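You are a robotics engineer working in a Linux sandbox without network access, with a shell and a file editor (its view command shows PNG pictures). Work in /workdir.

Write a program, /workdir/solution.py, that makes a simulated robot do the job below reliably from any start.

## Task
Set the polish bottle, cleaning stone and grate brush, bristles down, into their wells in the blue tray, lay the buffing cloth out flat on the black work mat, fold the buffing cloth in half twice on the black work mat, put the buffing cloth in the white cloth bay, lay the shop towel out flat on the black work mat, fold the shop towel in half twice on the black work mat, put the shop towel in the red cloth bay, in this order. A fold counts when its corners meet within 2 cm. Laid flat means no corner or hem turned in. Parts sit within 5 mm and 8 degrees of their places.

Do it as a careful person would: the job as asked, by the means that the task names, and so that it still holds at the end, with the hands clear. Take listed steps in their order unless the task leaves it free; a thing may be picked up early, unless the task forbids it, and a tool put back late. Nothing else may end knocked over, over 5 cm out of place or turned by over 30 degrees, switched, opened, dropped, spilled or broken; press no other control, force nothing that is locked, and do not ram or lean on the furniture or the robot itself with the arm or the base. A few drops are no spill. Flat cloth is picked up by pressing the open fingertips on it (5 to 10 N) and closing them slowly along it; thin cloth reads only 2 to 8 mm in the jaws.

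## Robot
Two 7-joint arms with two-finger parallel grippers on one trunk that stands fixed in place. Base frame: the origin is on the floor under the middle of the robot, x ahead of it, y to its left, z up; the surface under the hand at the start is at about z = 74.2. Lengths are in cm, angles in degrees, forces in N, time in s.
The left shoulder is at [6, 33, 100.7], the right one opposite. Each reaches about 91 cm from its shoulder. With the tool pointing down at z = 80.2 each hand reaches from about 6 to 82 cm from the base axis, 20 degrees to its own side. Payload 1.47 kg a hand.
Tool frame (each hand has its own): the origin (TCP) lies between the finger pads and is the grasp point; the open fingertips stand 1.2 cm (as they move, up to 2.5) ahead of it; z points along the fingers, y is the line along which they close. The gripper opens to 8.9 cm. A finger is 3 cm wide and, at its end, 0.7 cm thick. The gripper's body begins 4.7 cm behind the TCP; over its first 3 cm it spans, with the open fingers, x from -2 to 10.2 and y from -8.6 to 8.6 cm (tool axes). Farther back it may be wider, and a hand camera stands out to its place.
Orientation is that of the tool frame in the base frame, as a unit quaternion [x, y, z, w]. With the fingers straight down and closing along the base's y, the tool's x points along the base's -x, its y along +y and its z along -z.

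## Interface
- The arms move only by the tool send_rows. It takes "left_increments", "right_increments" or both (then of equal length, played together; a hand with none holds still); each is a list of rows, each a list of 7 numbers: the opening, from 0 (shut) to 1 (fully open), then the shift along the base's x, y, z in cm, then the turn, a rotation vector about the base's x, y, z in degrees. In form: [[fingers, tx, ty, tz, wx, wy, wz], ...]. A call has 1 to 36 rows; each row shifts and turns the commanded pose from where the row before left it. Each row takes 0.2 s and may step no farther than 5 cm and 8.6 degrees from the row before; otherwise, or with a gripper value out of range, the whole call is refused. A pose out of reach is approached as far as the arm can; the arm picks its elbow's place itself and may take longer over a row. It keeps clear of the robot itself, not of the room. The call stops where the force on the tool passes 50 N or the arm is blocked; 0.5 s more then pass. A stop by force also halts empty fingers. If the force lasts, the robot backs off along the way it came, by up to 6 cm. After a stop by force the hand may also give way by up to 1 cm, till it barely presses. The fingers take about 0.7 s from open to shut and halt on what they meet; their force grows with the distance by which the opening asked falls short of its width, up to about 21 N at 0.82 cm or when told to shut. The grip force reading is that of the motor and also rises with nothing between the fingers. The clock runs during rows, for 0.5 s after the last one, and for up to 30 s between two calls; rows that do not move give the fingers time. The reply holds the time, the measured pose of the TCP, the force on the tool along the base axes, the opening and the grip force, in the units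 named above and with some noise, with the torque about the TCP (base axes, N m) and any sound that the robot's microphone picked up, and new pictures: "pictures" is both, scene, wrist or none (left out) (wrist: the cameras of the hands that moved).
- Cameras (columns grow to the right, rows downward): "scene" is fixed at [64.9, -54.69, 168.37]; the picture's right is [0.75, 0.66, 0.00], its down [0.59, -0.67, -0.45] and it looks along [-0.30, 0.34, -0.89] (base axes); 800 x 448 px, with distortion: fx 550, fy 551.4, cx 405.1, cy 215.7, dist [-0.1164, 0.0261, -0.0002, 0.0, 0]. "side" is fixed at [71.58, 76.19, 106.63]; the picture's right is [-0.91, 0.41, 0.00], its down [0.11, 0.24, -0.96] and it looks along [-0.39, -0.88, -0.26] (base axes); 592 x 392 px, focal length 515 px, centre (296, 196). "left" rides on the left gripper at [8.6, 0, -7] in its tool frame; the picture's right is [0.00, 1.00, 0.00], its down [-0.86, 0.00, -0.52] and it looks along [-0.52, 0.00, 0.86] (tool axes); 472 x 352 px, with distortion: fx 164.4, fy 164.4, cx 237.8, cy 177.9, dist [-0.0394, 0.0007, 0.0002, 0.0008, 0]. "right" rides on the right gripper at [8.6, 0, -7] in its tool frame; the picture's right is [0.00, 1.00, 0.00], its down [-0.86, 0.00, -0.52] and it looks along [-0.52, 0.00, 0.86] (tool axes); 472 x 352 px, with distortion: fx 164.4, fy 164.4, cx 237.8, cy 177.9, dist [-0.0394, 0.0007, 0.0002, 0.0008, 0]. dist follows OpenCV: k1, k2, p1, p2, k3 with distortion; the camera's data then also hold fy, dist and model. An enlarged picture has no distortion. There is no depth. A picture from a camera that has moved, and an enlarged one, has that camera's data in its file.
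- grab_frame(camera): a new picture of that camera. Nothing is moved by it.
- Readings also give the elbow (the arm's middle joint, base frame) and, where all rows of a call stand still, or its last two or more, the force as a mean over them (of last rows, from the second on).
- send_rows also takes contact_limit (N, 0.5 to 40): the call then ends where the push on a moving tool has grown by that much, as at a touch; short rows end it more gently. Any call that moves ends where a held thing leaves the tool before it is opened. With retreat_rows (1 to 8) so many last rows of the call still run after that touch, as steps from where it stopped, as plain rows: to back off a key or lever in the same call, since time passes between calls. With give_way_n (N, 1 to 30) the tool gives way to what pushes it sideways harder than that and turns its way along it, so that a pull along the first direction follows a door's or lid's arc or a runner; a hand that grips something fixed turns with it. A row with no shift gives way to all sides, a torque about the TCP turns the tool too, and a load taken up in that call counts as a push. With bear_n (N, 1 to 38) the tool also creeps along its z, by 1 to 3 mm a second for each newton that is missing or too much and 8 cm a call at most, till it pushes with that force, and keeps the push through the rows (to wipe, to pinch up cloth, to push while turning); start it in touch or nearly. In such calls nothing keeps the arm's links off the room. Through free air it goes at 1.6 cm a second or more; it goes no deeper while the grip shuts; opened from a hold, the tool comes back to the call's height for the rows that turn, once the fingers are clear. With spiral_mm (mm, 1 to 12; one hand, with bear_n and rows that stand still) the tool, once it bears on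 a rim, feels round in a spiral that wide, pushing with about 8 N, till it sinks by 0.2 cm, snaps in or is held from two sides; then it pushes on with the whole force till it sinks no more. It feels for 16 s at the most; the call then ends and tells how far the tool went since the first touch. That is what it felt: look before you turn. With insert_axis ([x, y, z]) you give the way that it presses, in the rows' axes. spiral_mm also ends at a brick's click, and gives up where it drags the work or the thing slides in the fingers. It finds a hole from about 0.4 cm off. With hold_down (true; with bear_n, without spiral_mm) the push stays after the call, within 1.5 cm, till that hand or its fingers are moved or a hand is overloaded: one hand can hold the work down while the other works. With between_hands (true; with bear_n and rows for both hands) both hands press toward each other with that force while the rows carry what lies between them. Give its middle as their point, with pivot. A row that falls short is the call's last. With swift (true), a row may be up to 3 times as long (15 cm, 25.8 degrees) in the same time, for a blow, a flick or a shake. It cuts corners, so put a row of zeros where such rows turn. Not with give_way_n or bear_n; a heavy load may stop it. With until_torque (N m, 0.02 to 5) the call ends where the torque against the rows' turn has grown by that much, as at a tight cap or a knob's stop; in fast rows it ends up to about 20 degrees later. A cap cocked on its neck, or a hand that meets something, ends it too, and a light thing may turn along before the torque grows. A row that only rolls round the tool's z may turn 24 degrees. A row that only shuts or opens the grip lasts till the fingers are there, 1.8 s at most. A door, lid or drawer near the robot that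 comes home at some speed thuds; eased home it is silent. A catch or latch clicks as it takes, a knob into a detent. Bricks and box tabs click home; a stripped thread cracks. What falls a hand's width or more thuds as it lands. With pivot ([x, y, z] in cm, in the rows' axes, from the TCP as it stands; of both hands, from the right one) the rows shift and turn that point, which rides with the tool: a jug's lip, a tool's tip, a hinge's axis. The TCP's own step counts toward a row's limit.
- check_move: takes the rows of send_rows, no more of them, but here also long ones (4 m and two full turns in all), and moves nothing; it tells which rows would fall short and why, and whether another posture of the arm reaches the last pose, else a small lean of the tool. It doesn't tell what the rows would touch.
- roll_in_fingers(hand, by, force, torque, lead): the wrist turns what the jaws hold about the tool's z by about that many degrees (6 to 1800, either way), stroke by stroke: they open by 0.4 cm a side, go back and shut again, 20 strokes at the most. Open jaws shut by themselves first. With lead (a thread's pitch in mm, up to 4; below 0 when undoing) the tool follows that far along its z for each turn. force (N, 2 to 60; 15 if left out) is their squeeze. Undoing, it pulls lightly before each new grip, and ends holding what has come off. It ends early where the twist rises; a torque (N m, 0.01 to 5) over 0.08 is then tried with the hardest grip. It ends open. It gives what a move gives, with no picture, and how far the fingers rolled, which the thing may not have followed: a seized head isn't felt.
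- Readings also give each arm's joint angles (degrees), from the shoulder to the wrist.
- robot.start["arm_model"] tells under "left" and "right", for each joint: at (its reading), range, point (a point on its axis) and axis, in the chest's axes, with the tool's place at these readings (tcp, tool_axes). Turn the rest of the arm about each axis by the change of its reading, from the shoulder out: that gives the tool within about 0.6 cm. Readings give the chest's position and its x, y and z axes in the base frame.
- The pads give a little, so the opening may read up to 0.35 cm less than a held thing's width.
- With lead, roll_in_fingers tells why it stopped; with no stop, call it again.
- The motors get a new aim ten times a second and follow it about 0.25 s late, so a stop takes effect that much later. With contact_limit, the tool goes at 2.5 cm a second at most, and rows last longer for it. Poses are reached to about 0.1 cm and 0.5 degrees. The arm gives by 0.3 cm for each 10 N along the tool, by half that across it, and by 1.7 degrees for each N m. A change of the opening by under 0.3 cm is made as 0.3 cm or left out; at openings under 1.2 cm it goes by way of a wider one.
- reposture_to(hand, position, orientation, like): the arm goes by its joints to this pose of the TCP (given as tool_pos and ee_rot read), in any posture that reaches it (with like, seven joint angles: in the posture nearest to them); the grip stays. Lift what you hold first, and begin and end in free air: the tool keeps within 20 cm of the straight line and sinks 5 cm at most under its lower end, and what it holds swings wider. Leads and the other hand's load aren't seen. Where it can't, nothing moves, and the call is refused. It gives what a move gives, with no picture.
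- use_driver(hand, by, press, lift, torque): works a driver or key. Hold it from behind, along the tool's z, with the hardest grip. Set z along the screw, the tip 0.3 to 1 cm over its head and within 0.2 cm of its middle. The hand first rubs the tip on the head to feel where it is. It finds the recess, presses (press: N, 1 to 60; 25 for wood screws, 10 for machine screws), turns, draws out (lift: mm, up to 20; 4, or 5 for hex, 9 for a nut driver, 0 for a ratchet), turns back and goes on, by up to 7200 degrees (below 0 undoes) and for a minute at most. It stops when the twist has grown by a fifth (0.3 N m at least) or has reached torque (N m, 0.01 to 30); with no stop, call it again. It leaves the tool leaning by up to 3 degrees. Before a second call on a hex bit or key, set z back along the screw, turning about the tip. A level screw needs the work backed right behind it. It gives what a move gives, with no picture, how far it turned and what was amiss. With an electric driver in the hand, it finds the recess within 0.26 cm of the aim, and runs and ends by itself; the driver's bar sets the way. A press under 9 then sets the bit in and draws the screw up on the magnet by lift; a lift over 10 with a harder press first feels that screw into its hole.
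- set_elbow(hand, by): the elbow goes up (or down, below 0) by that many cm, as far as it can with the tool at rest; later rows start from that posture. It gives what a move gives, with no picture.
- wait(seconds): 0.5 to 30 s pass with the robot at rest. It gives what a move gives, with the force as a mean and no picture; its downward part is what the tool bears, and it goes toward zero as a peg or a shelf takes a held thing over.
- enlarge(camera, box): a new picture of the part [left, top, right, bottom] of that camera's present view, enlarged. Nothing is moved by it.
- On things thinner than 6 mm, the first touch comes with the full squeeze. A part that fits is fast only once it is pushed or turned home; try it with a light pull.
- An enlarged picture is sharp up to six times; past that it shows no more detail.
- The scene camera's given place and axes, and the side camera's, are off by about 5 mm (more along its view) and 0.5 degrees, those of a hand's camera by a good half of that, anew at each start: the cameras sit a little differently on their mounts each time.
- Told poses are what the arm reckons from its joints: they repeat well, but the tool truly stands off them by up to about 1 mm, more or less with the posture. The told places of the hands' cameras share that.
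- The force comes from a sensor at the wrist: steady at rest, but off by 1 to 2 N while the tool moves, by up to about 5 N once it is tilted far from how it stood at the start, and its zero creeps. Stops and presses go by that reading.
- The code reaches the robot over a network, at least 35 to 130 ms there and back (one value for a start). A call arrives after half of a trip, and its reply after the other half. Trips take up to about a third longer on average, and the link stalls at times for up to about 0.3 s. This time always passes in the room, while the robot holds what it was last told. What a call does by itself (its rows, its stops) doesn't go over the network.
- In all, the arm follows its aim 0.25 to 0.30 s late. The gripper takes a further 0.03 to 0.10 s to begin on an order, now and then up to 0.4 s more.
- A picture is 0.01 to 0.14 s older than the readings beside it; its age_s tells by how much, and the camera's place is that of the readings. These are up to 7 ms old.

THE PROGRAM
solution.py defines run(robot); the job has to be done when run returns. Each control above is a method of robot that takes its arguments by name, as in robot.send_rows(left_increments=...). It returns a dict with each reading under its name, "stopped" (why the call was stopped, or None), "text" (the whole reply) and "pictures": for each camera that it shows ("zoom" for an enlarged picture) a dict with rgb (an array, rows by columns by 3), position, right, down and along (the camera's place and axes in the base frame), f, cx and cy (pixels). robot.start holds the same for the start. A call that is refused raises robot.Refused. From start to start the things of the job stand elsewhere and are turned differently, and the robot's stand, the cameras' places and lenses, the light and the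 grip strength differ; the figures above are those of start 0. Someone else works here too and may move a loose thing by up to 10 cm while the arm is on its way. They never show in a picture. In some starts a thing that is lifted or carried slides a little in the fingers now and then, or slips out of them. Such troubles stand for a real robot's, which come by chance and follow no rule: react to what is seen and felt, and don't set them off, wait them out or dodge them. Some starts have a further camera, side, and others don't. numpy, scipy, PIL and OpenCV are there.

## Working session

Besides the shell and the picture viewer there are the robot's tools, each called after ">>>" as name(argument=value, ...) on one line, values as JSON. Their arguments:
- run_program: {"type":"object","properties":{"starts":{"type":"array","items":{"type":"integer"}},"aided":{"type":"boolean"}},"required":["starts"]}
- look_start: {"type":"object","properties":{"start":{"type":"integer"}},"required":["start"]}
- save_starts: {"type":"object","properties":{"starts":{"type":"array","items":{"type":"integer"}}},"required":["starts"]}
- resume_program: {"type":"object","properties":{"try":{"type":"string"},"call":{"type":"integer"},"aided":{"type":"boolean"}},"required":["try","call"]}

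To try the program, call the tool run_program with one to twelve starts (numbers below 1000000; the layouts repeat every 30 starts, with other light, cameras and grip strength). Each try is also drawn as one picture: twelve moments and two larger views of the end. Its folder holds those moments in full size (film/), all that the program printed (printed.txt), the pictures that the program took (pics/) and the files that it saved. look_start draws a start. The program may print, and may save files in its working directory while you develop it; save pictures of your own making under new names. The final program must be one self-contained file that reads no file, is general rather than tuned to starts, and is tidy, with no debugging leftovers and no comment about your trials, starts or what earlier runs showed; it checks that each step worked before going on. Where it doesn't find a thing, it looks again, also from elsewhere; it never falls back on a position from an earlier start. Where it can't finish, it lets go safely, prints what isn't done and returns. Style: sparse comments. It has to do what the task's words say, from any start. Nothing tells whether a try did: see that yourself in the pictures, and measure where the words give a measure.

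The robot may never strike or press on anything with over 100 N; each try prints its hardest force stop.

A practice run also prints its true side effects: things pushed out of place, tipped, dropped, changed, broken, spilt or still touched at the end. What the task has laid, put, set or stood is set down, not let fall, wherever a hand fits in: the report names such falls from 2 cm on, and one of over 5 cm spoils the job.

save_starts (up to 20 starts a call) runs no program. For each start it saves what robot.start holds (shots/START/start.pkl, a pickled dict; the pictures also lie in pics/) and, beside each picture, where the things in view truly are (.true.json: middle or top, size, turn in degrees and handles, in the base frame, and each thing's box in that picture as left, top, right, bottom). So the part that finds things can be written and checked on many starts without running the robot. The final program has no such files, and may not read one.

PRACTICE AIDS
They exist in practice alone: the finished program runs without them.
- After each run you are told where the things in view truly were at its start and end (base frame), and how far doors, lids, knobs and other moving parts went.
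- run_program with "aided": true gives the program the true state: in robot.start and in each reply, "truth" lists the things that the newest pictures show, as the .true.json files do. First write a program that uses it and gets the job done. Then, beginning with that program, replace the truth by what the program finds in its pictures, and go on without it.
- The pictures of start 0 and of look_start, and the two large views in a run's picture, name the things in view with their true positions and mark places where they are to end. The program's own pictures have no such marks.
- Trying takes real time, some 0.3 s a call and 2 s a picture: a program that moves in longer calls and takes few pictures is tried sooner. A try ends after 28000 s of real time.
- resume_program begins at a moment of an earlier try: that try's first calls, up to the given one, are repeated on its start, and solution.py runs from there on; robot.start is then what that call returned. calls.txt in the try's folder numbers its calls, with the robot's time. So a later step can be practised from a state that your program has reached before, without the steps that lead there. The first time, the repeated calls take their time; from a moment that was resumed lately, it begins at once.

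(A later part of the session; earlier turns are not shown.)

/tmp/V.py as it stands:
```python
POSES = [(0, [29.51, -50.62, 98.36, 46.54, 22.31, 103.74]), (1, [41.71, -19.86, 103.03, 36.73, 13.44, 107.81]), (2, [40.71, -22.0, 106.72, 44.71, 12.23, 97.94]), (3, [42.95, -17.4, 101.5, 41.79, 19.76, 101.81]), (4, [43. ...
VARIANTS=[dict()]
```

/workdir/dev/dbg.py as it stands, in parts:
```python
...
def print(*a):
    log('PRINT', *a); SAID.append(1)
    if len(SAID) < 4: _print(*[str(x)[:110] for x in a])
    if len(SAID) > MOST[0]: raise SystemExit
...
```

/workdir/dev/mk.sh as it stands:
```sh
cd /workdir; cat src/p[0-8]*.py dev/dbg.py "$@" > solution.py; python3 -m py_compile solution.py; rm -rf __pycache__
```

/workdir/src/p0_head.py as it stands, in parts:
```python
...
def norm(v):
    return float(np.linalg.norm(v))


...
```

```bash
cd /workdir; sed -n 420,620p src/p6_cloth.py; cat src/p2_things.py
```

```text
        self.fly({'left': (vec(pin - out * 5, 86), yaw)}, 88)
        self.press({'left': ([(pin, 1.2), (pin, .3)], yaw)}, None, 4, out * 12, hold_down=True)
        self.go('left', dict(rows=3), bear_n=12, hold_down=True, may_empty=True)
        self.scoop(grip)
        is_held = self.opening('right') > (self.cloth.packed if side == FAR else .08)
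        if not is_held:
            self.unhook(grip)
        try:
            self.go('left', dict(by=.6 * UP, rows=2), dict(by=vec(-out, 1.2), width=1.4, rows=3), dict(by=vec(-out * 2, 1.5), rows=2),
                    dict(by=vec(sheet.outs[2] * 10 - out * 4, 8), lean=(0, 0)), may_empty=True)
        except Trouble:
            self.rise('left')
        HOOK(self, 'scooped')
        self.park('left')
        if not is_held:
            raise Trouble('not all layers of the crease are in the fingers')
        stations = [dict(to=vec(self.place('right')[:2] - out * back, z), lean=-out * lean) for back, z, lean in LIFT_OFF]
        self.go('right', *stations[:2], step=2)
        if side == FAR and self.shows(grip.edge + Grid((-1.8, 0), (-.3, 5), .25).xy.reshape(-1, 2) @ (out, leftward(out))) > 2:
            self.go('right', stations[0], dict(grip.under(1.8, .4, .5), width=0), step=2, may_empty=True)
            self.unhook(grip)
            raise Trouble('a layer has stayed on the mat')
        self.go('right', *stations[2:], step=2)
        self.go('right', dict(yaw=min(self.yaw('right'), -130)))
        self.raise_elbow('right')

    def put_away(self, sheet, side):
        """Draws the packet in over the bay's outer wall, so that it lies down in one piece."""
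        self.refit_tray()
        self.lift_packet(sheet, side)
        end = np.sign(self.cloth.bay[0])
        outward, yaw = self.tray.axes[:2, 0] * end, bearing(self.tray.axes[:, 0]) - 180 - 90 * end
        bay = self.last_seen = self.in_tray(self.cloth.bay - (0, end * (side == FAR)))[:2]
        self.go('right', dict(to=vec(max(bay[0], 40), bay[1], 104), yaw=yaw), step=3)
        self.raise_elbow('right', 8)
        HOOK(self, 'over')
        tilt = end * toward(np.clip(bearing(bay - SHOULDER['right']), -4, 4))
        self.go('right', *[dict(to=vec(bay + outward * s, z), lean=tilt * lean) for s, z, lean in SLIDE_IN], step=1.5)
        self.check_pinch(['right'])
        self.go('right', dict(by=vec(-outward * .4, .3), width=2.4, rows=2), dict(by=vec(-outward, 2), rows=3), dict(by=3 * UP),
                dict(z=92, lean=(0, 0)), may_empty=True)

    def square_up(self, sheet):
        """Measures how far apart the packet's four corners lie, and strokes the upper layers onto the bottom one if need be."""
        bottom, ways = self.lower_corner(sheet, NEAR_LEFT), sheet.ways_out(NEAR_LEFT)
        lead = vec(0, 1)
        for _ in range(2):
            view = self.close_up(bottom, ways)
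            ends = sorted((ways @ (end - bottom) for end in raised_corners(self.cloth, view, bottom, ways)), key=lambda end: end[1])
            if not ends:
                return
            top = ends[0]
            lead = np.clip(ends[1] - top, (-1, 0), (.7, 3)) if len(ends) > 1 else lead
            corners = np.array([top, top + lead, (top + lead) / 2, (0, 0)])
            shift, gap = best_stroke(corners, FOLLOW, RISE), widest_gap(np.c_[corners, RISE])
            SEEN(self, 'corners', np.array(ends), bottom, ways, gap, shift)
            spot = bottom + (top - np.where(shift < -.4, 5.5, 2.6)) @ ways
            if not 1.85 < gap < 3.2 or norm(shift) < .4 or self.room_on_mat(np.array([spot, spot + shift @ ways])) < 2:
                return
            self.stroke(spot, (shift + .15 * unit(shift)) @ ways, wrist_yaw('right', spot, bearing(ways[0]), 180, -270))
            STEP(self, 'square', None)

    def stroke(self, spot, shift, yaw):
        """Draws the top of the packet along with the right hand's fingertips."""
        self.fly({'right': (vec(max(spot[0], 30), spot[1], 90), yaw)}, 90)
        self.press_drag({'right': ([(spot, 1.2), (spot, .3)], yaw)}, {'right': shift}, 4, (-15 * (spot[0] < 32), 0))
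        self.go('right', dict(to=vec(max(spot[0], 32), spot[1], 90), lean=(0, 0)))

    def room_on_mat(self, points):
        return room_within(points, self.mat, 2 * MAT_RIM[0])

    def room_in_bay(self, points):
        return room_within(points, Pose(self.in_tray(self.cloth.bay), self.tray.axes), BAY_SIZE)

    def settle(self, sheet, side):
        """Strokes the top corner of the packet in the bay back onto the others: the layers fan out as it is carried."""
        ways = self.tray.axes[:2, :2].T * np.sign(self.cloth.bay[0]) * [[1], [-1 if side == FAR else 1]]
        corner = sheet.corners[(sheet.corners @ ways.sum(0)).argmax()]
        for again in range(3):
            top, aside, ahead = stepped_corners(self.cloth, self.close_up(corner, ways), corner, ways)
            if not again:
                first, lowest = (aside, ahead), [ahead]
                top[0] = top[0] if self.cloth.is_stiff else min(top[0], ahead[0] - 1.6)  # a thin top hem hardly shows
            else:
                lowest = [point for point in first if max((point - aside) @ (.6, 1), (point - ahead) @ (1, .45)) < .3] or lowest
            between = [point for point in (aside, ahead) if min(norm(point - low) for low in lowest) > .4]
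            corners, follow = np.array([top] + between + lowest), vec(.9, [.6] * len(between), [0] * len(lowest))
            shift = best_stroke(corners, follow, follow)
            gain = widest_gap(corners) - widest_gap(corners + np.outer(follow, shift))
            SEEN(self, 'steps', corners, corner, ways, shift)
            spot = corner + (top - np.where(shift < -.4, 5.5, 2.8)) @ ways
            if not 1.3 < widest_gap(corners) < 6 or gain < .25 or self.room_in_bay(np.array([spot, spot + shift @ ways])) < 2:
                return
            self.stroke(spot, shift @ ways, bearing(self.tray.axes[:, 0]) - 270)
        self.close_up(corner, ways)  # DEV

    def lay_down(self):
        """Lowers whatever cloth the hands hold onto the mat and lets it go."""
        holding = [h for h in HANDS if self.width[h] < .1 and self.opening(h) > .08]
        if holding and min(self.place(h)[2] for h in holding) > 81:
            shift = self.work_spot() - np.mean([self.place(h)[:2] for h in holding], 0)
            if norm(shift) > 20:
                self.move({h: [dict(z=104, lean=(0, 0)), dict(by=vec(shift - (6, 0), 0))] for h in holding}, step=3)
                shift = vec(12, 0)
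            self.move({h: [dict(by=vec(shift * .8, 0), z=78.5)] for h in holding}, step=2)
            self.last_seen = self.work_spot()
        elif holding:
            self.move({h: [dict(z=min(self.place(h)[2], 77.8))] for h in holding}, step=2, may_empty=True)

    def rise(self, hand):
        here = self.place(hand)
        inward = unit(SHOULDER[hand] - here[:2]) * np.clip(4 - spare_reach(hand, here), 0, 4)
        self.go(hand, dict(width=max(self.width[hand], 1.8), rows=2), dict(by=-2 * self.axes(hand)[:, 2] + vec(inward, 0), rows=2),
                dict(z=max(here[2], 84)), may_empty=True)

    def withdraw(self):
        """Opens the hands a little and takes them up and apart, the left one first."""
        for step in (self.lay_down, lambda: self.rise('left'), lambda: self.park('left'), lambda: self.rise('right')):
            try:
                step()
            except Trouble as trouble:
                print(f'While letting go: {trouble}')

    def lay_flat_or_fold(self, sheet, tries):
        on_mat = self.room_on_mat(sheet.rim) > -.5 and self.shortfall(sheet) < 0
        off_bottle = sheet.corners[NEAR_RIGHT][1] - self.in_tray(BOTTLE.well)[1] - (BITE - self.cloth.bite) / 2
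        square = abs(bearing(-sheet.outs[3])) < 3.5 and norm(sheet.centre - self.work_spot()) < 2.2 and off_bottle > 8.9
        in_place = on_mat and (square or tries['spread'] > 1 and off_bottle > 8.6)
        is_spread = (in_place or on_mat and tries['spread']) and sheet.measures(CLOTH - 2, CLOTH - .5, 5.5)
        turned_in = sheet.turned_in(1.1 if tries['iron'] else 2.5)
        tucked = [h for h, k in NEAR.items() if sheet.gaps[k] > .95]
        is_drawn = is_spread and (tries['iron'] or not tries['untuck'])
        is_ironed = in_place and tries['iron'] and sheet.is_flat() and (tries['unroll'] or not turned_in)
        need = max(self.shortfall(sheet), sheet.corners[FAR_LEFT][0] - 67 if tries['step'] == 1 else -1)
        if is_ironed and sheet.bow()[0] > 1.45 and tries['hem'] < 2:
            tries['hem'] += 1
            self.draw_out(sheet)
        elif is_ironed:
            STEP(self, 'flat', sheet)
            tries['true up'] = tries['fold'] = tries['lift'] = 0
            self.first_fold(sheet)
        elif is_drawn and tucked and tries['untuck'] < 2:
            tries['untuck'], tries['iron'] = tries['untuck'] + 1, 0
            self.untuck(sheet, tucked)
        elif is_drawn and turned_in and tries['unroll'] < 2:
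            tries['unroll'] += 1
            self.unroll(sheet, turned_in)
        elif is_spread and tries['iron'] < 2 - sheet.is_flat():
            tries['iron'] += 1
            self.iron(sheet)
        elif need > -.7:
            self.fetch(sheet, need)
        elif on_mat and any(self.astride(grip, 0) for grip in self.far_grips(sheet).values()) and tries['draw'] < 2:
            tries['draw'] += 1
            self.draw_back(sheet, 2.5)
        else:
            astray = max(sheet.rim[:, 1].max() - self.mat.place[1] - MAT_RIM[0, 1], 0) - max(9 - off_bottle, 0)
            if tries['spread'] and abs(astray) < 2.5:
                tries['aside'] = np.clip(tries['aside'] - astray, -2, 2)
            tries['spread'] += 1
            tries['iron'] = tries['unroll'] = tries['untuck'] = tries['hem'] = 0
            self.flat = None
            self.spread(sheet, tries['aside'])

    def pack(self, cloth, spreads=0):  # DEV2
        """Takes the cloth into its bay, each step chosen by the outline that the last one left; tells whether it lies well there."""
        self.cloth, self.flat, side, tries = cloth, None, None, Counter()
        self.last_seen = self.mat.place[:2] + cloth.bay * (1.4, 0) + (3, 36)
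        if spreads: tries['spread'], tries['step'], self.last_seen = spreads, 1, self.work_spot()  # DEV
        while tries['step'] < 30 and tries['trouble'] < 6:
            tries['step'] += 1
            try:
                sheet = self.inspect()
                if self.room_in_bay(sheet.centre) > 0:
                    STEP(self, 'square' if tries['settle'] else 'bay', sheet)
                    if tries['settle'] or self.room_in_bay(sheet.rim) < -1.5:
                        return self.room_in_bay(sheet.rim) > -.8 and sheet.measures(CLOTH / 2, CLOTH / 2, 2.5)
                    tries['settle'] += 1
                    self.settle(sheet, side)
                elif self.flat and sheet.area < 300:
                    STEP(self, 'fold2', sheet)
                    self.park('left')
                    if not cloth.is_stiff and not tries['lift']:
                        self.square_up(sheet)
                    tries['lift'] += 1
                    side = FAR if tries['lift'] == tries['fold'] == 1 else RIGHT
                    self.put_away(sheet, side)
                elif self.flat and sheet.measures(CLOTH / 2 + .3, CLOTH + .2, 4.5):
                    STEP(self, 'fold1', sheet)
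                    tries['true up'] += 1
                    if tries['true up'] > 2 or not self.true_up(sheet, 1.2 if tries['fold'] else 1.9):
                        tries['true up'], tries['fold'] = 0, tries['fold'] + 1
                        self.second_fold(sheet, min(cloth.bite + .6 * (tries['fold'] - 1), BITE))
                else:
                    self.lay_flat_or_fold(sheet, tries)
            except Trouble as trouble:
                print(f'{cloth.name}: {trouble}')
                tries['trouble'] += 1
                self.withdraw()
        raise Trouble(f'the {cloth.name} is not folded in its bay')
class Part:
    """A part's own frame lies in its middle, x along its length, z up when it stands as it should."""

    def __init__(self, name, size, well, model, tint, grip_height):
        self.name, self.size, self.well, self.model = name, vec(size), vec(well), model
        self.tint, self.grip_height = tint, grip_height

    def resting(self, xy, angle, lie, floor=MAT):
        axes = turn(0, 0, angle) @ turn(LIES[lie])
        return Pose(vec(xy, floor + np.abs(axes[2]) @ self.size / 2), axes)

    def length(self, pose):
        """Its longest level edge, as a vector."""
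        return max(pose.axes.T * self.size[:, None], key=lambda a: norm(a[:2]))

    def width(self, pose, yaw):
        """Its width between the fingers of a hand at this yaw."""
        return self.size[1] if self is BOTTLE else np.abs(tool_axes(yaw)[:, 1] @ pose.axes) @ self.size


LIES = {'upright': (0, 0, 0), 'side': (90, 0, 0), 'end': (0, 90, 0), 'back': (180, 0, 0)}
BOTTLE = Part('polish bottle', (3.8, 3.8, 11.9), (-12.78, 9.58), Model([
    layers((circle(1.15), 4.25), (circle(1.15), 5.95)),
    layers((circle(1.75), -5.95), (circle(1.9), -5.7), (circle(1.9), 2.7), (circle(1.7), 3.5), (circle(1.1), 4.2))]), 'blue', 7.6)
STONE = Part('cleaning stone', (7.1, 3.1, 4.2), (-4.08, 9.58), Model(faces=box_faces(7.05, 3.05, 4.2)), 'grey', 4.2)
BRUSH = Part('grate brush', (14.1, 2.9, 3.8), (9.42, 9.58), Model([
    layers((rectangle(14.1, 2.2), -.3), (rectangle(14.1, 2.9), .1), (rectangle(14.1, 2.9), 1.5), (rectangle(14.1, 2.2), 1.9))]), 'tan', 4.2)
PARTS = (BOTTLE, STONE, BRUSH)
WELL_RIMS = [circle(1.97, BOTTLE.well, 24), rectangle(7.27, 3.3, STONE.well), rectangle(14.3, 3.1, BRUSH.well)]
WELLS = Model(rings=[layers((rim, 0)) for rim in WELL_RIMS])
TRAY_RIM = rectangle(36.4, 25.2)
TRAY_HULL = layers((TRAY_RIM, TABLE - STRIP), (TRAY_RIM, 0), (rectangle(36.4, 18.8, (0, -3.2)), TRAY_TOP - STRIP))
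MAT_RIM = rectangle(36, 33.6)
WORK_MAT = Model(rings=[layers((MAT_RIM, 0))], spacing=1)
WHITE_BAY, RED_BAY, BAY_SIZE = vec(-9, -3.2), vec(9, -3.2), vec(17.6, 18)


def figures(part):
    """For each way a part can lie: its height above the floor, edges and colours as seen from above, and the turns to try."""
    half, whole = np.arange(0, 180, 7.5), np.arange(0, 360, 7.5)
    if part is BOTTLE:
        stripes = [(rectangle(1.3, 1.6, (5.1, 0)), 'blue'), (rectangle(.6, 1.6, (3.6, 0)), 'white'),
                   (rectangle(.5, 2.4, (2.3, 0)), 'blue'), (rectangle(6, 2.4, (-2, 0)), 'white')]
        return {'upright': (11.9, [circle(1.15, sides=6)], [(circle(.8), 'blue')], [0]), 'end': (3.3, [], stripes, whole)}
    if part is STONE:
        return {lie: (z, [rectangle(a, b)], [(rectangle(a - 1.4, b - 1.4), 'grey')], half)
                for lie, (a, b, z) in {'upright': (7.1, 3.1, 4.2), 'side': (7.1, 4.2, 3.1), 'end': (4.2, 3.1, 7.1)}.items()}
    block = rectangle(14.1, 2.2, (0, -.8))
    return {'upright': (3.6, [rectangle(14.1, 2.9)], [(rectangle(13, 2), 'tan')], half),
            'side': (2.6, [block], [(rectangle(13, 1.4, (0, -.8)), 'tan')], whole),
            'back': (2, [rectangle(14.1, 2.9)], [(rectangle(13, 2.9), 'tan')], half),
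            'end': (14.1, [rectangle(2.2, 2.9, (.8, 0))], [(rectangle(1.6, 2.2, (.8, 0)), 'tan')], whole)}
```

```bash
cd /workdir; cat src/p5_sheets.py; grep -n "def park" -A 40 src/p4_parts.py | head -120; ls runs 2>/dev/null | tail -5; ls
```

```text
# ---------------------------------------------------------------- cloths as seen

CLOTH = 27.8
NEAR_RIGHT, FAR_RIGHT, FAR_LEFT, NEAR_LEFT = range(4)
RIGHT, FAR = 0, 1
BITE = 3.4


@dataclass(eq=False)
class Cloth:
    """A cloth, and the allowances for how its fabric handles."""
    name: str
    tint: str
    bay: np.ndarray
    is_stiff: bool
    drift: float  # how far it wanders to the left as it is laid out
    trims: tuple  # where the first fold sets the right and the left corner, away from the robot and to the left of the lower ones
    bite: float  # the breadth of edge with which two layers buckle up together in a pinch
    bear: float  # the push for that pinch
    setback: float  # how far from the lower hems the second fold sets the upper ones
    packed: float  # the least opening of the jaws on all layers of a crease


CLOTHS = (Cloth('buffing cloth', 'yellow', WHITE_BAY, False, 1, ((.6, 0), (0, 0)), BITE, 6, .4, .22),
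          Cloth('shop towel', 'green', RED_BAY, True, .1, ((.6, 1.2), (.35, .5)), 2.7, 10, 0, .28))


def leftward(v):
    return vec(-v[1], v[0])


class Sheet:
    """A cloth's outline from above. Side k runs counter-clockwise from corner k to the next."""

    def __init__(self, rim, views, is_whole):
        self.rim, self.views, self.is_whole = rim, views, is_whole
        self.area = cv2.contourArea(np.float32(rim))
        box = cv2.boxPoints(cv2.minAreaRect(np.float32(rim)))
        self.centre = vec(box.mean(0))
        tips = sorted(box, key=lambda p: (bearing(p - self.centre) + 180) % 360)
        for k in list(range(4)) * 3:
            tips[k] = rim[(rim @ leftward(tips[k - 1] - tips[(k + 1) % 4])).argmax()]
        self.tips = np.roll(tips, -np.argmin(np.sum(tips, 1)), 0)
        self.outs = np.array([-leftward(unit(self.tips[(k + 1) % 4] - self.tips[k])) for k in range(4)])
        self.corners = np.array([self.full_corner(k) for k in range(4)])
        self.sides = np.linalg.norm(np.roll(self.corners, -1, 0) - self.corners, axis=1)
        self.gaps = np.array([np.linalg.norm(rim - corner, axis=1).min() for corner in self.corners])

    def full_corner(self, k):
        """Where the corner would be if none of it were turned in."""
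        near, outs = self.rim[np.linalg.norm(self.rim - self.tips[k], axis=1) < 5], self.outs[[k - 1, k]]
        return np.linalg.lstsq(outs, (near @ outs.T).max(0), rcond=.05)[0]

    def edge(self, place, out):
        """The outermost point of the cloth in front of a finger at this place."""
        ahead = self.rim[np.abs((self.rim - place) @ leftward(out)) < 1.2]
        return place + out * ((ahead - place) @ out).max() if len(ahead) else place

    def ways_out(self, k):
        """The outward directions at corner k: across the near or far hem, and across the right or left one."""
        return self.outs[[(3, 0), (1, 0), (1, 2), (3, 2)][k], ]

    def measures(self, depth, width, play):
        """Whether it is a rectangle so deep, away from the robot, and so wide."""
        return np.abs(self.sides - (depth, width, depth, width)).max() < play and self.gaps.max() < play + .3

    def turned_in(self, slack):
        """The far corners that fall short by more than this slack or are blunt, with how far each should come out."""
        found = {}
        for k, side in ((FAR_RIGHT, 0), (FAR_LEFT, 2)):
            missing = np.clip(vec(CLOTH + .4 - self.sides[side], CLOTH - self.sides[1]), 0, (5, self.gaps[k] * 1.5))
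            if missing[0] > slack or self.gaps[k] > .85:
                found[k] = (missing + .7 * max(self.gaps[k] - .5, 0)) @ self.ways_out(k)
        return found

    def bow(self):
        """How far the near hem lags behind the line between its corners, and where."""
        marks, out = np.linspace(self.corners[NEAR_RIGHT], self.corners[NEAR_LEFT], 11)[3:-3], self.outs[3]
        return max((((mark - self.edge(mark, out)) @ out, self.edge(mark, out)) for mark in marks), key=lambda found: found[0])

    def is_flat(self):
        return self.measures(CLOTH + .5, CLOTH + .5, 1.25) and self.gaps.max() < 1.05 and self.area > 712


def find_sheet(cloth, views, grid, z):
    shown, weights = np.zeros(grid.shape), np.zeros(grid.shape)
    for view in views:
        rgb, seen = view.plan(grid, z)
        weight = seen / (((grid.xy - view.place[:2]) ** 2).sum(-1) + (view.place[2] - z) ** 2) ** 3
        shown, weights = shown + weight * colour(cloth.tint, rgb), weights + weight
    mask = cv2.morphologyEx(np.uint8(shown > .6 * weights), cv2.MORPH_CLOSE, np.ones((5, 5)))
    contours = cv2.findContours(mask, cv2.RETR_EXTERNAL, cv2.CHAIN_APPROX_NONE)[0]
    rim = max(contours, key=cv2.contourArea, default=None)
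    if rim is None or cv2.contourArea(rim) * grid.cell ** 2 < 20:
        return None
    columns, rows = rim[:, 0].T
    is_whole = cv2.erode(np.uint8(weights > 0), np.ones((5, 5)))[rows, columns].all()
    return Sheet(grid.xy[rows, columns], views, is_whole)


def raised_corners(cloth, view, corner, ways):
    """Where the bright lines of up to two upturned edges, which run along ways[0], end; the clearer one comes first."""
    steps = Grid((-7, -6), (3.5, 3.5), .04)
    rgb = view.sample(view.project(np.dstack([corner + steps.xy @ ways, np.full(steps.shape, MAT + 1.3)]))[0])
    glow = cv2.GaussianBlur(np.log(rgb[..., 1]), (0, 0), sigmaX=.7, sigmaY=2)
    ridge = (glow - np.maximum(np.roll(glow, 4, 1), np.roll(glow, -4, 1))) * (np.roll(colour(cloth.tint, rgb), 5, 1) > .2)
    merit = np.clip(ridge, 0, .09) - .027
    ends = []
    for _ in range(2):
        total = merit.copy()
        for row in range(1, len(total)):
            last = total[row - 1]
            total[row] += np.maximum(last, np.maximum(np.roll(last, 1), np.roll(last, -1)) - .012)
        row, column = np.unravel_index(total.argmax(), total.shape)
        if total.max() < 1:
            break
        ends.append(corner + steps.xy[row, column] @ ways)
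        for row in range(row, -1, -1):
            column += total[row, max(column - 1, 0):column + 2].argmax() - (column > 0)
            merit[row, max(column - 5, 0):column + 6] = -.027
    return ends


def shadow_lines(glow):
    """Where edges of cloth that run down the rows cast their thin shadows."""
    glow = cv2.GaussianBlur(glow, (0, 0), sigmaX=.7, sigmaY=3)
    drop = np.roll(glow, 2, 1) - np.minimum(np.roll(glow, -1, 1), np.roll(glow, -2, 1))
    drop -= .03 + np.maximum(np.roll(glow, 6, 1) - np.roll(glow, 2, 1), 0)
    drop[:, :7] = 0
    labels = cv2.connectedComponents(np.uint8(drop > 0))[1]
    return (labels > 0) & (np.bincount(labels.ravel(), drop.ravel())[labels] > 2)


def stepped_corners(cloth, view, corner, ways):
    """A packet's corners along these ways from the given one: the top layer's, and those that stand out to the side and at the hems."""
    steps = Grid((-8, -8), (2.5, 2.5), .04)
    rgb = view.sample(view.project(np.dstack([corner + steps.xy @ ways, np.full(steps.shape, MAT + .8)]))[0])
    glow, shown = np.log(rgb[..., :2].sum(-1)), colour(cloth.tint, cv2.GaussianBlur(rgb, (0, 0), 1)) > .5
    plain = cv2.erode(np.uint8(shown & ~shadow_lines(glow) & ~shadow_lines(glow.T.copy()).T), np.ones((19, 19)))
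    labels = cv2.connectedComponents(plain, connectivity=4)[1]
    inmost = np.bincount(labels[:50, :50].ravel(), minlength=2)[1:]
    if not inmost.any():
        return np.zeros((3, 2))
    face = steps.xy[labels == 1 + inmost.argmax()] + .5
    body = steps.xy[cv2.morphologyEx(np.uint8(shown), cv2.MORPH_OPEN, np.ones((3, 3))) > 0]
    return np.array([points[(points @ way).argmax()] for points, way in ((face, (1, 1)), (body, (.6, 1)), (body, (1, .45)))])


def best_stroke(corners, follow, rise):
    """The stroke on a packet's top that brings its corners closest, which follow it by these shares and stand so high."""
    strokes = Grid((-2, -2), (2.1, 2.1), .2).xy.reshape(-1, 2)
    return min(strokes, key=lambda s: widest_gap(np.c_[corners + np.outer(follow, s), rise]) + .04 * norm(s))


def widest_gap(points):
    return np.linalg.norm(points[:, None] - points, axis=-1).max()


def room_within(points, pose, size):
    """How far these points keep inside a rectangle."""
    return (size / 2 - np.abs((points - pose.place[:2]) @ pose.axes[:2, :2])).min()
15:    def park(self, hand):
16-        place = vec(42, 38, 98) if hand == 'left' else vec(58, self.tray.place[1] + 3, 94)
17-        self.fly({hand: (place, SIDE[hand] * 180)})
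18-
19-    def survey(self):
20-        """Finds the tray and the mat, and from the tray's wells the true place of the right hand's camera."""
21-        here = self.place('right')
22-        self.move({'left': [dict(to=vec(42, 38, 100), width=FULL_WIDTH)],
23-                   'right': [dict(to=vec(max(here[0], 46), max(here[1], -20), 102), width=FULL_WIDTH)]})
24-        for hand in HANDS:
25-            self.raise_elbow(hand)
26-        for spot in (None, (48, -16), (56, -12), (44, -22)):
27-            views = self.overview(spot, (-90,), 102) if spot else [self.look('right')]
28-            guesses = self.tray_guesses(views)
29-            if guesses and self.calibrate_right(guesses[0], views):
30-                break
31-        else:
32-            raise Trouble('the tray is not clearly seen')
33-        around = self.in_tray((0, 31))[:2]
34-        for yaw in (-90, -230, -150):
35-            views = self.overview(around, (yaw,))
36-            xy, angle, _ = search(views, Grid(around - 36, around + 36, .4), MAT, [MAT_RIM], [], np.arange(-9, 10, 3), 1)[0]
37-            self.mat, met = fit(views, WORK_MAT, Pose(vec(xy, MAT), turn(0, 0, angle)), reaches=(1.5, .7, .3))
38-            if met > .35:
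39-                self.loose = {part: self.candidates(part, views)[0][1] for part in PARTS}
40-                return views
41-        raise Trouble('the mat is not clearly seen')
42-
43-    def calibrate_right(self, guess, views):
44-        self.tray, mount, fits = guess, self.mounts['right'], []
45-        for yaw in sorted((-255, -180, -90), key=lambda a: abs(a - self.yaw('right'))):
46-            self.fly({'right': (self.in_tray((3, 9.5), 96) if yaw == -180 else self.in_tray((2, 11), 92), yaw)})
47-            views = views + [self.look('right')]
48-        for guess in self.tray_guesses(views):
49-            for shift in (0, 1.2, -1.2):
50-                mount.offset = np.zeros(6)
51-                fits.append((*fit(views, WELLS, guess.moved(vec(shift, np.zeros(5))), reaches=(.9, .6, .4, .25, .15), mount=mount), mount.offset))
52-        self.tray, met, offset = max(fits, key=lambda f: f[1], default=(guess, 0, 0))
53-        mount.offset = offset if met > .65 else np.zeros(6)
54-        return met > .65
55-
122_start67
122_start68
122_start69
122_start70
122_start72
dev
pics
runs
shots
solution.py
src
start0
view
```

```bash
cd /workdir; ls runs/122_start69; cat runs/122_start69/printed.txt; sed -n 160,190p runs/122_start69/calls.txt | cut -c1-400
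```

```text
calls.txt
film
film.png
pics
printed.txt
solution.py
buffing cloth: stopped in row 15 (right hand): the arm was blocked; the commanded pose is now the measured one
Not done: the buffing cloth is at its bay, but does not lie in it as a neat packet.
160 288.7 s grab_frame
161 291.0 s send_rows
162 293.3 s send_rows
163 295.1 s send_rows
164 296.2 s send_rows
165 297.5 s send_rows
166 301.9 s send_rows
167 302.8 s send_rows
168 303.7 s send_rows
169 305.1 s send_rows
170 306.5 s send_rows
171 310.0 s send_rows
172 312.6 s send_rows
173 314.6 s send_rows
174 314.7 s grab_frame
175 317.9 s send_rows
176 319.4 s send_rows
177 324.0 s send_rows
178 327.3 s send_rows
179 330.9 s send_rows
180 333.4 s send_rows
181 334.2 s send_rows
182 341.0 s send_rows
183 344.5 s send_rows
184 344.6 s grab_frame
185 344.8 s grab_frame
186 347.7 s send_rows
187 349.9 s send_rows
188 350.0 s grab_frame
189 353.7 s send_rows
190 353.8 s grab_frame
```

```bash
cd /workdir; cat runs/122_start67/printed.txt; wc -l runs/122_start67/calls.txt; sed -n 120,175p runs/122_start67/calls.txt | cut -c1-300; ls dev | head -100
```

```text
buffing cloth: the cloth is not in the fingers
buffing cloth: stopped in row 3 (left hand): the force on the tool passed its limit at 53 N (the readings are from after the stop) (hand on the other arm); the commanded pose is now the measured one
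buffing cloth: the two layers are not both in the fingers
buffing cloth: the two layers are not both in the fingers
buffing cloth: the two layers are not both in the fingers
buffing cloth: the cloth is not where it was
Stopped: the buffing cloth is not folded in its bay. Not done: buffing cloth, shop towel.
235 runs/122_start67/calls.txt
120 225.4 s send_rows
121 227.1 s send_rows
122 227.2 s grab_frame
123 227.3 s grab_frame
124 230.1 s send_rows
125 230.2 s grab_frame
126 231.4 s send_rows
127 232.6 s send_rows
128 235.7 s send_rows
129 236.7 s send_rows
130 237.7 s send_rows
131 238.9 s send_rows
132 242.0 s send_rows
133 242.1 s grab_frame
134 244.2 s send_rows
135 245.4 s send_rows
136 248.4 s send_rows
137 249.4 s send_rows
138 250.4 s send_rows
139 251.2 s send_rows
140 254.2 s send_rows
141 258.8 s send_rows
142 261.2 s send_rows
143 265.2 s send_rows
144 265.3 s grab_frame
145 265.4 s grab_frame
146 268.0 s send_rows
147 268.1 s grab_frame
148 269.5 s send_rows
149 270.7 s send_rows
150 273.7 s send_rows
151 274.7 s send_rows
152 275.5 s send_rows
153 276.7 s send_rows
154 279.9 s send_rows
155 282.1 s reposture_to
156 282.2 s grab_frame
157 283.7 s send_rows
158 284.5 s send_rows
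159 286.1 s send_rows
160 289.9 s send_rows
161 294.1 s reposture_to
162 296.3 s send_rows
163 300.3 s send_rows
164 300.4 s grab_frame
165 300.4 s grab_frame
166 302.5 s send_rows
167 304.3 s send_rows
168 305.9 s send_rows
169 307.1 s send_rows
170 308.9 s send_rows
171 309.0 s grab_frame
172 309.1 s grab_frame
173 310.3 s send_rows
174 312.1 s send_rows
175 313.8 s send_rows
a1.py
a2.py
a3.py
bp.py
by.py
bz.py
c0.py
ch.py
cl.py
cm.py
cr.py
crop.py
cu.py
cu2.py
cu3.py
dbg.py
e1.py
e10.py
e11.py
e12.py
e122.txt
e13.py
e14.py
e15.py
e16.py
e17.py
e18.py
e19.py
e2.py
e20.py
e21.py
e22.py
e23.py
e24.py
e25.py
e26.py
e27.py
e28.py
e29.py
e3.py
e4.py
e5.py
e6.py
e7.py
e8.py
e9.py
eg.py
ey.py
f2.py
fc.py
final.py
final_122.py
fs.py
geo.py
last.sh
lb.py
le.py
le2.py
lg.sh
lib0.py
lib1.py
mk.sh
mock.py
mont.py
ms.sh
mt.py
mv.sh
ol.py
ov.py
p2_104.py
p4_104.py
p4_118.py
p5_097.py
p5_103.py
p5_116.py
p5_117.py
p5_120.py
p6_092.py
p6_096.py
p6_097.py
p6_098.py
p6_099.py
p6_101.py
p6_103.py
p6_104.py
p6_111.py
p6_113.py
p6_115.py
p6_116.py
p6_117.py
p6_118.py
p6_120.py
p6_hang.py
p6_old.py
pin.sh
pk.py
pp.py
pv.py
q.sh
r1.py
```

```bash
cd /workdir; cat dev/eg.py; cat dev/e122.txt; python3 dev/eg.py dev/e122.txt; cat dev/mv.sh; cat dev/final.py
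```

```text
import numpy as np, sys
D = eval(open(sys.argv[1]).read())
for n, cs in D.items():
    out = []
    for c in cs:
        c = np.array(c); d = np.linalg.norm(c[:, None] - c, axis=-1); h = np.linalg.norm((c[:, None] - c)[..., :2], axis=-1)
        out.append(f'3D {d.max():.1f} xy {h.max():.1f} pairs {max(d[0,1], d[2,3]):.1f} ' + str(np.round((c[1:] - c[0]) * 10).astype(int).tolist()).replace(' ', '').ljust(42))
    print(n, *out)
{60:([[25.1,-38.1,74.5],[24.0,-38.5,75.8],[24.8,-37.2,75.1],[26.0,-38.7,74.6]],[[57.3,-51.1,74.5],[57.0,-51.6,74.9],[57.3,-51.9,74.5],[57.5,-50.5,74.7]]),
61:([[23.9,-29.6,74.5],[23.9,-30.7,76.2],[22.8,-31.0,75.7],[24.7,-29.6,74.8]],[[56.3,-41.3,74.5],[55.3,-41.9,75.0],[55.6,-41.6,74.6],[54.2,-42.3,74.6]]),
62:([[29.5,-24.5,74.5],[30.5,-25.0,76.1],[28.5,-25.1,74.8],[30.0,-24.4,75.0]],[[61.9,-35.1,74.5],[61.7,-36.3,74.8],[62.2,-36.7,74.5],[61.9,-33.4,74.6]]),
63:([[39.2,-29.0,74.5],[38.7,-29.7,75.8],[37.9,-29.5,75.2],[39.6,-29.2,74.8]],[[71.4,-41.0,74.5],[70.7,-41.0,75.0],[71.5,-40.6,74.6],[70.4,-40.2,74.7]]),
64:([[33.8,-38.7,74.5],[33.8,-39.6,76.1],[32.6,-39.5,74.8],[34.3,-38.6,74.9]],[[67.4,-40.0,74.5],[66.6,-40.4,75.3],[67.2,-40.1,74.7],[68.0,-41.7,75.7]]),
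65:([[23.8,-34.1,74.6],[25.2,-34.7,76.0],[24.7,-33.2,75.2],[25.3,-32.8,74.9]],[[57.5,-46.8,74.6],[57.5,-46.7,75.1],[57.2,-47.2,74.9],[57.4,-47.2,74.7]]),
66:([[23.8,-38.3,74.5],[23.9,-39.1,76.5],[24.1,-36.5,74.6],[24.6,-37.8,74.6]],[[56.1,-52.2,74.5],[55.8,-51.7,75.1],[55.9,-52.0,74.7],[54.6,-52.3,74.8]]),
68:([[29.4,-38.3,74.5],[29.5,-39.2,75.8],[30.2,-37.9,75.3],[30.5,-38.6,74.6]],[[60.9,-52.6,74.5],[60.3,-51.4,75.5],[60.9,-52.4,74.9],[60.5,-52.7,74.9]]),
69:([[30.4,-33.8,74.5],[31.8,-37.2,75.0],[30.4,-36.4,75.0],[30.2,-32.9,74.8]],[[62.6,-36.1,74.5],[62.4,-35.7,75.2],[62.4,-37.1,74.7],[62.5,-37.1,74.5]]),
70:([[34.2,-29.2,74.5],[34.7,-31.4,75.9],[33.4,-31.1,75.7],[35.2,-29.3,75.0]],[[66.5,-40.4,74.5],[66.4,-40.5,74.7],[65.3,-40.7,74.7],[64.9,-40.5,74.6]]),
72:([[34.1,-28.7,74.6],[34.3,-29.9,75.9],[33.3,-29.1,75.4],[34.9,-28.6,74.7]],[[66.6,-41.4,74.5],[67.0,-41.0,75.1],[67.2,-40.6,74.7],[66.5,-40.9,74.7]])}
60 3D 2.3 xy 2.0 pairs 2.0 [[-11,-4,13],[-3,9,6],[9,-6,1]]            3D 1.4 xy 1.4 pairs 1.4 [[-3,-5,4],[0,-8,0],[2,6,2]]              
61 3D 2.5 xy 2.4 pairs 2.5 [[0,-11,17],[-11,-14,12],[8,0,3]]          3D 2.3 xy 2.3 pairs 1.6 [[-10,-6,5],[-7,-3,1],[-21,-10,1]]        
62 3D 2.4 xy 2.0 pairs 2.0 [[10,-5,16],[-10,-6,3],[5,1,5]]            3D 3.3 xy 3.3 pairs 3.3 [[-2,-12,3],[3,-16,0],[0,17,1]]           
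63 3D 1.8 xy 1.7 pairs 1.8 [[-5,-7,13],[-13,-5,7],[4,-2,3]]           3D 1.3 xy 1.3 pairs 1.2 [[-7,0,5],[1,4,1],[-10,8,2]]              
64 3D 1.9 xy 1.9 pairs 1.9 [[0,-9,16],[-12,-8,3],[5,1,4]]             3D 2.2 xy 1.9 pairs 2.0 [[-8,-4,8],[-2,-1,2],[6,-17,12]]          
65 3D 2.2 xy 2.0 pairs 2.1 [[14,-6,14],[9,9,6],[15,13,3]]             3D 0.6 xy 0.6 pairs 0.5 [[0,1,5],[-3,-4,3],[-1,-4,1]]             
66 3D 3.2 xy 2.6 pairs 2.2 [[1,-8,20],[3,18,1],[8,5,1]]               3D 1.5 xy 1.5 pairs 1.3 [[-3,5,6],[-2,2,2],[-15,-1,3]]            
68 3D 1.7 xy 1.5 pairs 1.6 [[1,-9,13],[8,4,8],[11,-3,1]]              3D 1.7 xy 1.3 pairs 1.7 [[-6,12,10],[0,2,4],[-4,-1,4]]            
69 3D 4.6 xy 4.6 pairs 3.7 [[14,-34,5],[0,-26,5],[-2,9,3]]            3D 1.6 xy 1.4 pairs 0.8 [[-2,4,7],[-2,-10,2],[-1,-10,0]]          
70 3D 2.7 xy 2.5 pairs 2.7 [[5,-22,14],[-8,-19,12],[10,-1,5]]         3D 1.6 xy 1.6 pairs 0.5 [[-1,-1,2],[-12,-3,2],[-16,-1,1]]         
72 3D 1.9 xy 1.7 pairs 1.8 [[2,-12,13],[-8,-4,8],[8,1,1]]             3D 1.0 xy 1.0 pairs 0.8 [[4,4,6],[6,8,2],[-1,5,2]]                
# usage: mv.sh "starts" 'python settings' -> dev build whose variants go by the order of the starts
cd /workdir; python3 - $1 > /tmp/V.py <<'G'
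import sys, pickle
out = []
for i, n in enumerate(sys.argv[1:]):
    s = pickle.load(open(f'/workdir/shots/{n}/start.pkl', 'rb')); out.append((i, list(s['right_tool_pos']) + list(s['left_tool_pos'])))
print('POSES =', out)
G
echo "$2" >> /tmp/V.py; sh dev/mk.sh ${3:-dev/r8.py} /tmp/V.py
import glob, re, ast
s = ''.join(open(f).read() for f in sorted(glob.glob('/workdir/src/p*.py')))
s = s.replace('def pack(self, cloth, spreads=0):  # DEV2', 'def pack(self, cloth):')
s = ''.join(l for l in s.splitlines(True) if not re.search(r'\b(HOOK|STEP|SEEN)\(|# DEV', l))
tree = ast.parse(s)
open('/workdir/solution.py', 'w').write(s)
import builtins
bound = set(dir(builtins))
for n in ast.walk(tree):
    if isinstance(n, (ast.FunctionDef, ast.ClassDef)): bound.add(n.name)
    if isinstance(n, ast.arg): bound.add(n.arg)
    if isinstance(n, ast.Name) and isinstance(n.ctx, ast.Store): bound.add(n.id)
    if isinstance(n, ast.alias): bound.add((n.asname or n.name).split('.')[0])
    if isinstance(n, ast.ExceptHandler) and n.name: bound.add(n.name)
used = {n.id for n in ast.walk(tree) if isinstance(n, ast.Name) and isinstance(n.ctx, ast.Load)} | {n.attr for n in ast.walk(tree) if isinstance(n, ast.Attribute)}
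print('undefined', {n.id for n in ast.walk(tree) if isinstance(n, ast.Name)} - bound)
print('unused', {b for b in bound - set(dir(builtins)) - used if b != '_'})
print(len(s.splitlines()), 'lines; longest', max(map(len, s.splitlines())), '; truth' , 'truth' in s)
```

```bash
cd /workdir; python3 dev/tb.py 120 yellow fold2,square,bay 2>&1 | cut -c1-260 | head -70; grep -h "steps" runs/120_start*/printed.txt | cut -c1-330 | head -50
```

```text
18 fol(-8,-12,15|2,2,10|3,-6)2.1 squ(5,2,13|-5,4,9|5,4)1.4 bay(19,-14,15|-8,-16,10|0,-10)2.8 squ(4,-4,17|-10,-14,9|0,-9)1.9
19 fol(-2,-7,16|6,2,11|-6,1)1.8 bay(20,-18,14|-12,-11,12|-13,-17)3.5 squ(-11,-8,15|-20,-9,11|-13,-16)2.5
20 fol(-2,-3,15|1,3,11|-7,-3)1.5 bay(7,-15,14|-8,-13,11|2,-10)2.2 squ(14,11,14|-7,-3,10|3,-5)2.6
21 fol(-5,-22,15|4,-2,12|-2,-5)2.7 squ(4,2,14|-10,7,10|2,0)1.7 bay(14,-11,15|12,9,11|2,-10)2.3 squ(23,9,14|17,9,14|2,-3)2.8
22 fol(1,-20,13|-1,-1,2|-4,-4)2.4 squ(8,4,16|-1,1,3|4,-4)1.8 bay(23,-11,19|18,4,7|1,-11)3.2 squ(20,11,21|12,10,1|-1,-7)3.4
23 fol(-3,-2,12|6,0,9|-5,-3)1.4 bay(3,-20,13|2,0,6|0,-12)2.4 squ(5,0,15|2,9,5|0,-6)1.6
24 fol(-2,-3,14|4,4,10|-3,1)1.4 bay(-4,-23,10|-10,-9,8|-3,-11)2.5 squ(1,-3,12|-16,-9,8|-5,-11)2.0
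25 fol(0,-20,16|2,-1,9|-2,-3)2.6 squ(9,0,17|-2,3,9|3,-2)1.9 bay(20,-14,17|0,-6,10|0,-11)3.0 squ(9,-1,19|-5,0,10|0,-10)2.2
26 fol(-7,-10,13|3,0,11|-8,0)1.8 bay(41,-6,17|35,-2,31|2,-14)4.7 squ(31,0,33|23,-1,28|0,-13)4.5
27 fol(4,-10,16|5,2,10|-3,-5)1.9 fol(6,-11,14|6,1,9|-2,-5)1.9 bay(-1,-27,10|-10,-9,10|-8,-5)2.9 squ(-13,6,10|-13,11,9|-11,4)1.9
28 fol(1,-5,13|10,0,10|1,0)1.4 bay(16,-24,14|-5,-2,10|-5,-10)3.2 squ(-2,10,19|-4,18,16|-5,-5)2.7
29 fol(-5,-7,14|3,7,10|7,-7)1.7 bay(8,-23,14|-17,-17,7|2,-11)2.8 squ(6,-6,14|-18,-15,7|1,-11)2.7
```

```bash
cd /workdir; cat dev/tb.py; grep -c . runs/120_start20/printed.txt; cut -c1-400 runs/120_start20/printed.txt | head -60
```

```text
"""tb.py RUN tint stages: corner offsets from c0 as (hem, open edge) outward, in mm"""
import sys, re, glob, ast, numpy as np
run, tint, stages = sys.argv[1], sys.argv[2], sys.argv[3].split(',')
for d in sorted(sum((glob.glob(f'/workdir/runs/{r}_*') for r in run.split(',')), []), key=lambda d: (d[:17], int(d.split('start')[1]))):
    out, cur = [d.split('start')[1].rjust(2)], None
    for l in open(d + '/log.txt'):
        w = l.split()
        if l.startswith('RESULT variant') and 'v' in stages: out.append(','.join(str(v) for v in ast.literal_eval(l[15:]).values()))
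        if l.startswith('pack ('): cur = 'yellow' if 'buffing' in l else 'green'
        if cur != tint: continue
        if l.startswith('PRINT') and 'P' in stages: out.append('!' + l.split(': ', 1)[-1][:28].strip() + '!')
        if not l.startswith('RESULT'): continue
        if w[1] == 'hook' and w[2] in stages: out.append(f'{w[2][0].upper()}{w[5 if w[2] == "left" else 4]}')
        if w[1] == 'weave' and 'weave' in stages: out.append('w' + re.sub(r'\s+', ' ', l[15:].strip()).replace('score ', '').replace('guess-c', 'g').replace('err ', ''))
        if w[1] == tint and w[2] in stages:
            if w[2] == 'fold1': out.append(f'1:{w[4]}{w[5]}'); continue
            rel = np.array(ast.literal_eval(w[7])); inbay = w[2] in ('bay', 'square', 'over', 'end'); s = 1 if tint == 'green' else -1
            r = np.c_[s * rel[:, 1], s * rel[:, 0], rel[:, 2]] if inbay else np.c_[-rel[:, 0], rel[:, 1], rel[:, 2]]
            r = np.round(r * 10).astype(int)
            out.append(f'{w[2][:3]}({r[0,0]},{r[0,1]},{r[0,2]}|{r[1,0]},{r[1,1]},{r[1,2]}|{r[2,0]},{r[2,1]}){w[9]}')
    print(' '.join(out))
3
shop towel: stopped in row 3 (left hand): the force on the tool passed its limit at 50 N (the readings are fro
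shop towel: the cloth is not where it was
shop towel: the cloth is not where it was
```

```bash
cd /workdir; cat > /tmp/b.py <<'E'
import numpy as np, re
D = eval(open('dev/e122.txt').read())
A = [np.array(v[0]) - v[0][0] for k, v in D.items() if k != 69]
T = """4,-4,17|-10,-14,9|0,-9
-11,-8,15|-20,-9,11|-13,-16
14,11,14|-7,-3,10|3,-5
23,9,14|17,9,14|2,-3
20,11,21|12,10,1|-1,-7
5,0,15|2,9,5|0,-6
1,-3,12|-16,-9,8|-5,-11
9,-1,19|-5,0,10|0,-10
-13,6,10|-13,11,9|-11,4
-2,10,19|-4,18,16|-5,-5
6,-6,14|-18,-15,7|1,-11"""
B = []
for l in T.split():
    p = [(list(map(int, q.split(','))) + [3])[:3] for q in l.split('|')]
    B.append(np.array([[0, 0, 0]] + [[-b, -a, z] for a, b, z in p]) / 10)
f = np.array([0, .9, .6, .2])
def gap(c, n=3): return np.linalg.norm((c[:, None] - c)[..., :n], axis=-1).max()
for name, S in (('122', A), ('120', B)):
    print(name, np.mean(S, 0).round(2).tolist(), np.std(S, 0).round(2).tolist())
    for sx in (-.3, 0, .3, .6):
        print(sx, *[f'{np.mean(g):.2f}/{sum(np.array(g) <= 2.0)}' for sy in (0, .3, .6, .9, 1.2) for g in [[gap(c + np.outer(f, (sx, sy, 0))) for c in S]]])
E
python3 /tmp/b.py; grep -h "steps" runs/120_start2[0-3]/log.txt | cut -c1-420 | head -20
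```

```text
122 [[0.0, 0.0, 0.0], [0.17, -0.93, 1.49], [-0.45, -0.16, 0.66], [0.83, 0.09, 0.27]] [[0.0, 0.0, 0.0], [0.67, 0.49, 0.22], [0.79, 1.08, 0.35], [0.31, 0.49, 0.16]]
-0.3 2.33/3 2.28/4 2.25/4 2.24/4 2.23/4
0 2.26/4 2.20/4 2.18/4 2.16/4 2.16/4
0.3 2.22/4 2.15/4 2.13/4 2.13/4 2.13/4
0.6 2.25/5 2.18/4 2.14/4 2.12/4 2.12/4
120 [[0.0, 0.0, 0.0], [-0.23, -0.51, 1.55], [-0.06, 0.56, 0.91], [0.72, 0.26, 0.3]] [[0.0, 0.0, 0.0], [0.69, 1.08, 0.31], [1.08, 1.14, 0.39], [0.5, 0.5, 0.0]]
-0.3 2.41/3 2.39/2 2.40/1 2.44/2 2.49/2
0 2.36/3 2.35/1 2.37/2 2.41/2 2.46/2
0.3 2.35/2 2.35/2 2.37/2 2.41/2 2.46/3
0.6 2.36/2 2.37/2 2.39/1 2.42/1 2.47/2
RESULT   steps yellow true [[-15,-7],[-13,8],[-10,-2]] z [14,11,2] max 2.2 seen [[-22,-7],[-12,8],[-2,0]] shift [20,6]
RESULT   steps yellow true [[4,-7],[-4,8],[-5,-3]] z [13,9,1] max 1.7 seen [[2,-6],[-2,8],[7,-6]] shift [4,-2]
RESULT   steps yellow true [[8,-10],[-4,7],[-5,-3]] z [13,9,1] max 2.1 seen [[6,-10],[-2,8],[12,-10]] shift [4,-2]
RESULT   steps yellow true [[-11,-14],[9,-12],[-10,-2]] z [15,11,3] max 2.3 seen [[-12,-12],[-2,0],[9,-12]] shift [16,0]
RESULT   steps yellow true [[2,-17],[9,-14],[-4,-2]] z [16,14,2] max 2.3 seen [[-4,-9],[-2,0],[8,-13]] shift [14,-6]
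RESULT   steps yellow true [[9,-22],[9,-16],[-3,-2]] z [15,14,3] max 2.8 seen [[-2,-13],[-2,0],[8,-15]] shift [10,-4]
RESULT   steps green true [[-25,2],[-9,4],[-5,-10]] z [3,0,2] max 2.5 seen [[-24,1],[-1,0],[-1,0]] shift [20,-4]
RESULT   steps green true [[-6,-2],[5,0],[6,-13]] z [4,1,2] max 1.6 seen [[-6,-5],[5,0],[5,0]] shift [10,4]
RESULT   steps yellow true [[-11,-23],[4,-18],[-11,-1]] z [19,7,5] max 3.2 seen [[-20,-22],[0,-1],[0,-1]] shift [20,20]
RESULT   steps yellow true [[5,-14],[9,-12],[-8,2]] z [23,0,2] max 2.9 seen [[3,-20],[0,-1],[8,-13]] shift [2,6]
RESULT   steps yellow true [[5,-16],[9,-12],[-8,1]] z [23,0,2] max 3.0 seen [[2,-12],[0,-1],[9,-12]] shift [8,-2]
RESULT   steps green true [[-22,-19],[-19,-16],[4,-24]] z [6,4,10] max 3.0 seen [[-25,-17],[-2,0],[-2,-1]] shift [20,20]
RESULT   steps green true [[-8,1],[-6,0],[12,-17]] z [5,3,12] max 2.8 seen [[-10,3],[-2,0],[13,-16]] shift [20,-20]
RESULT   steps green true [[12,-15],[12,-15],[12,-22]] z [6,3,16] max 3.0 seen [[10,-12],[0,1],[13,-14]] shift [6,-2]
RESULT   steps yellow true [[-20,-3],[0,-2],[-12,0]] z [13,6,3] max 2.4 seen [[-20,-2],[-1,-1],[0,-2]] shift [20,2]
RESULT   steps yellow true [[0,-5],[9,-2],[-6,0]] z [15,5,4] max 1.6 seen [[-1,-2],[8,-1],[9,-2]] shift [10,0]
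RESULT   steps green true [[-14,-29],[-12,-32],[6,-17]] z [6,3,14] max 3.4 seen [[-15,-29],[-1,-1],[6,-16]] shift [20,14]
RESULT   steps green true [[4,-20],[4,-23],[16,-10]] z [5,3,11] max 2.4 seen [[2,-19],[17,-9],[17,-9]] shift [14,12]
RESULT   steps green true [[15,-11],[15,-16],[24,-6]] z [3,2,10] max 2.7 seen [[14,-12],[24,-5],[25,-5]] shift [10,8]
```

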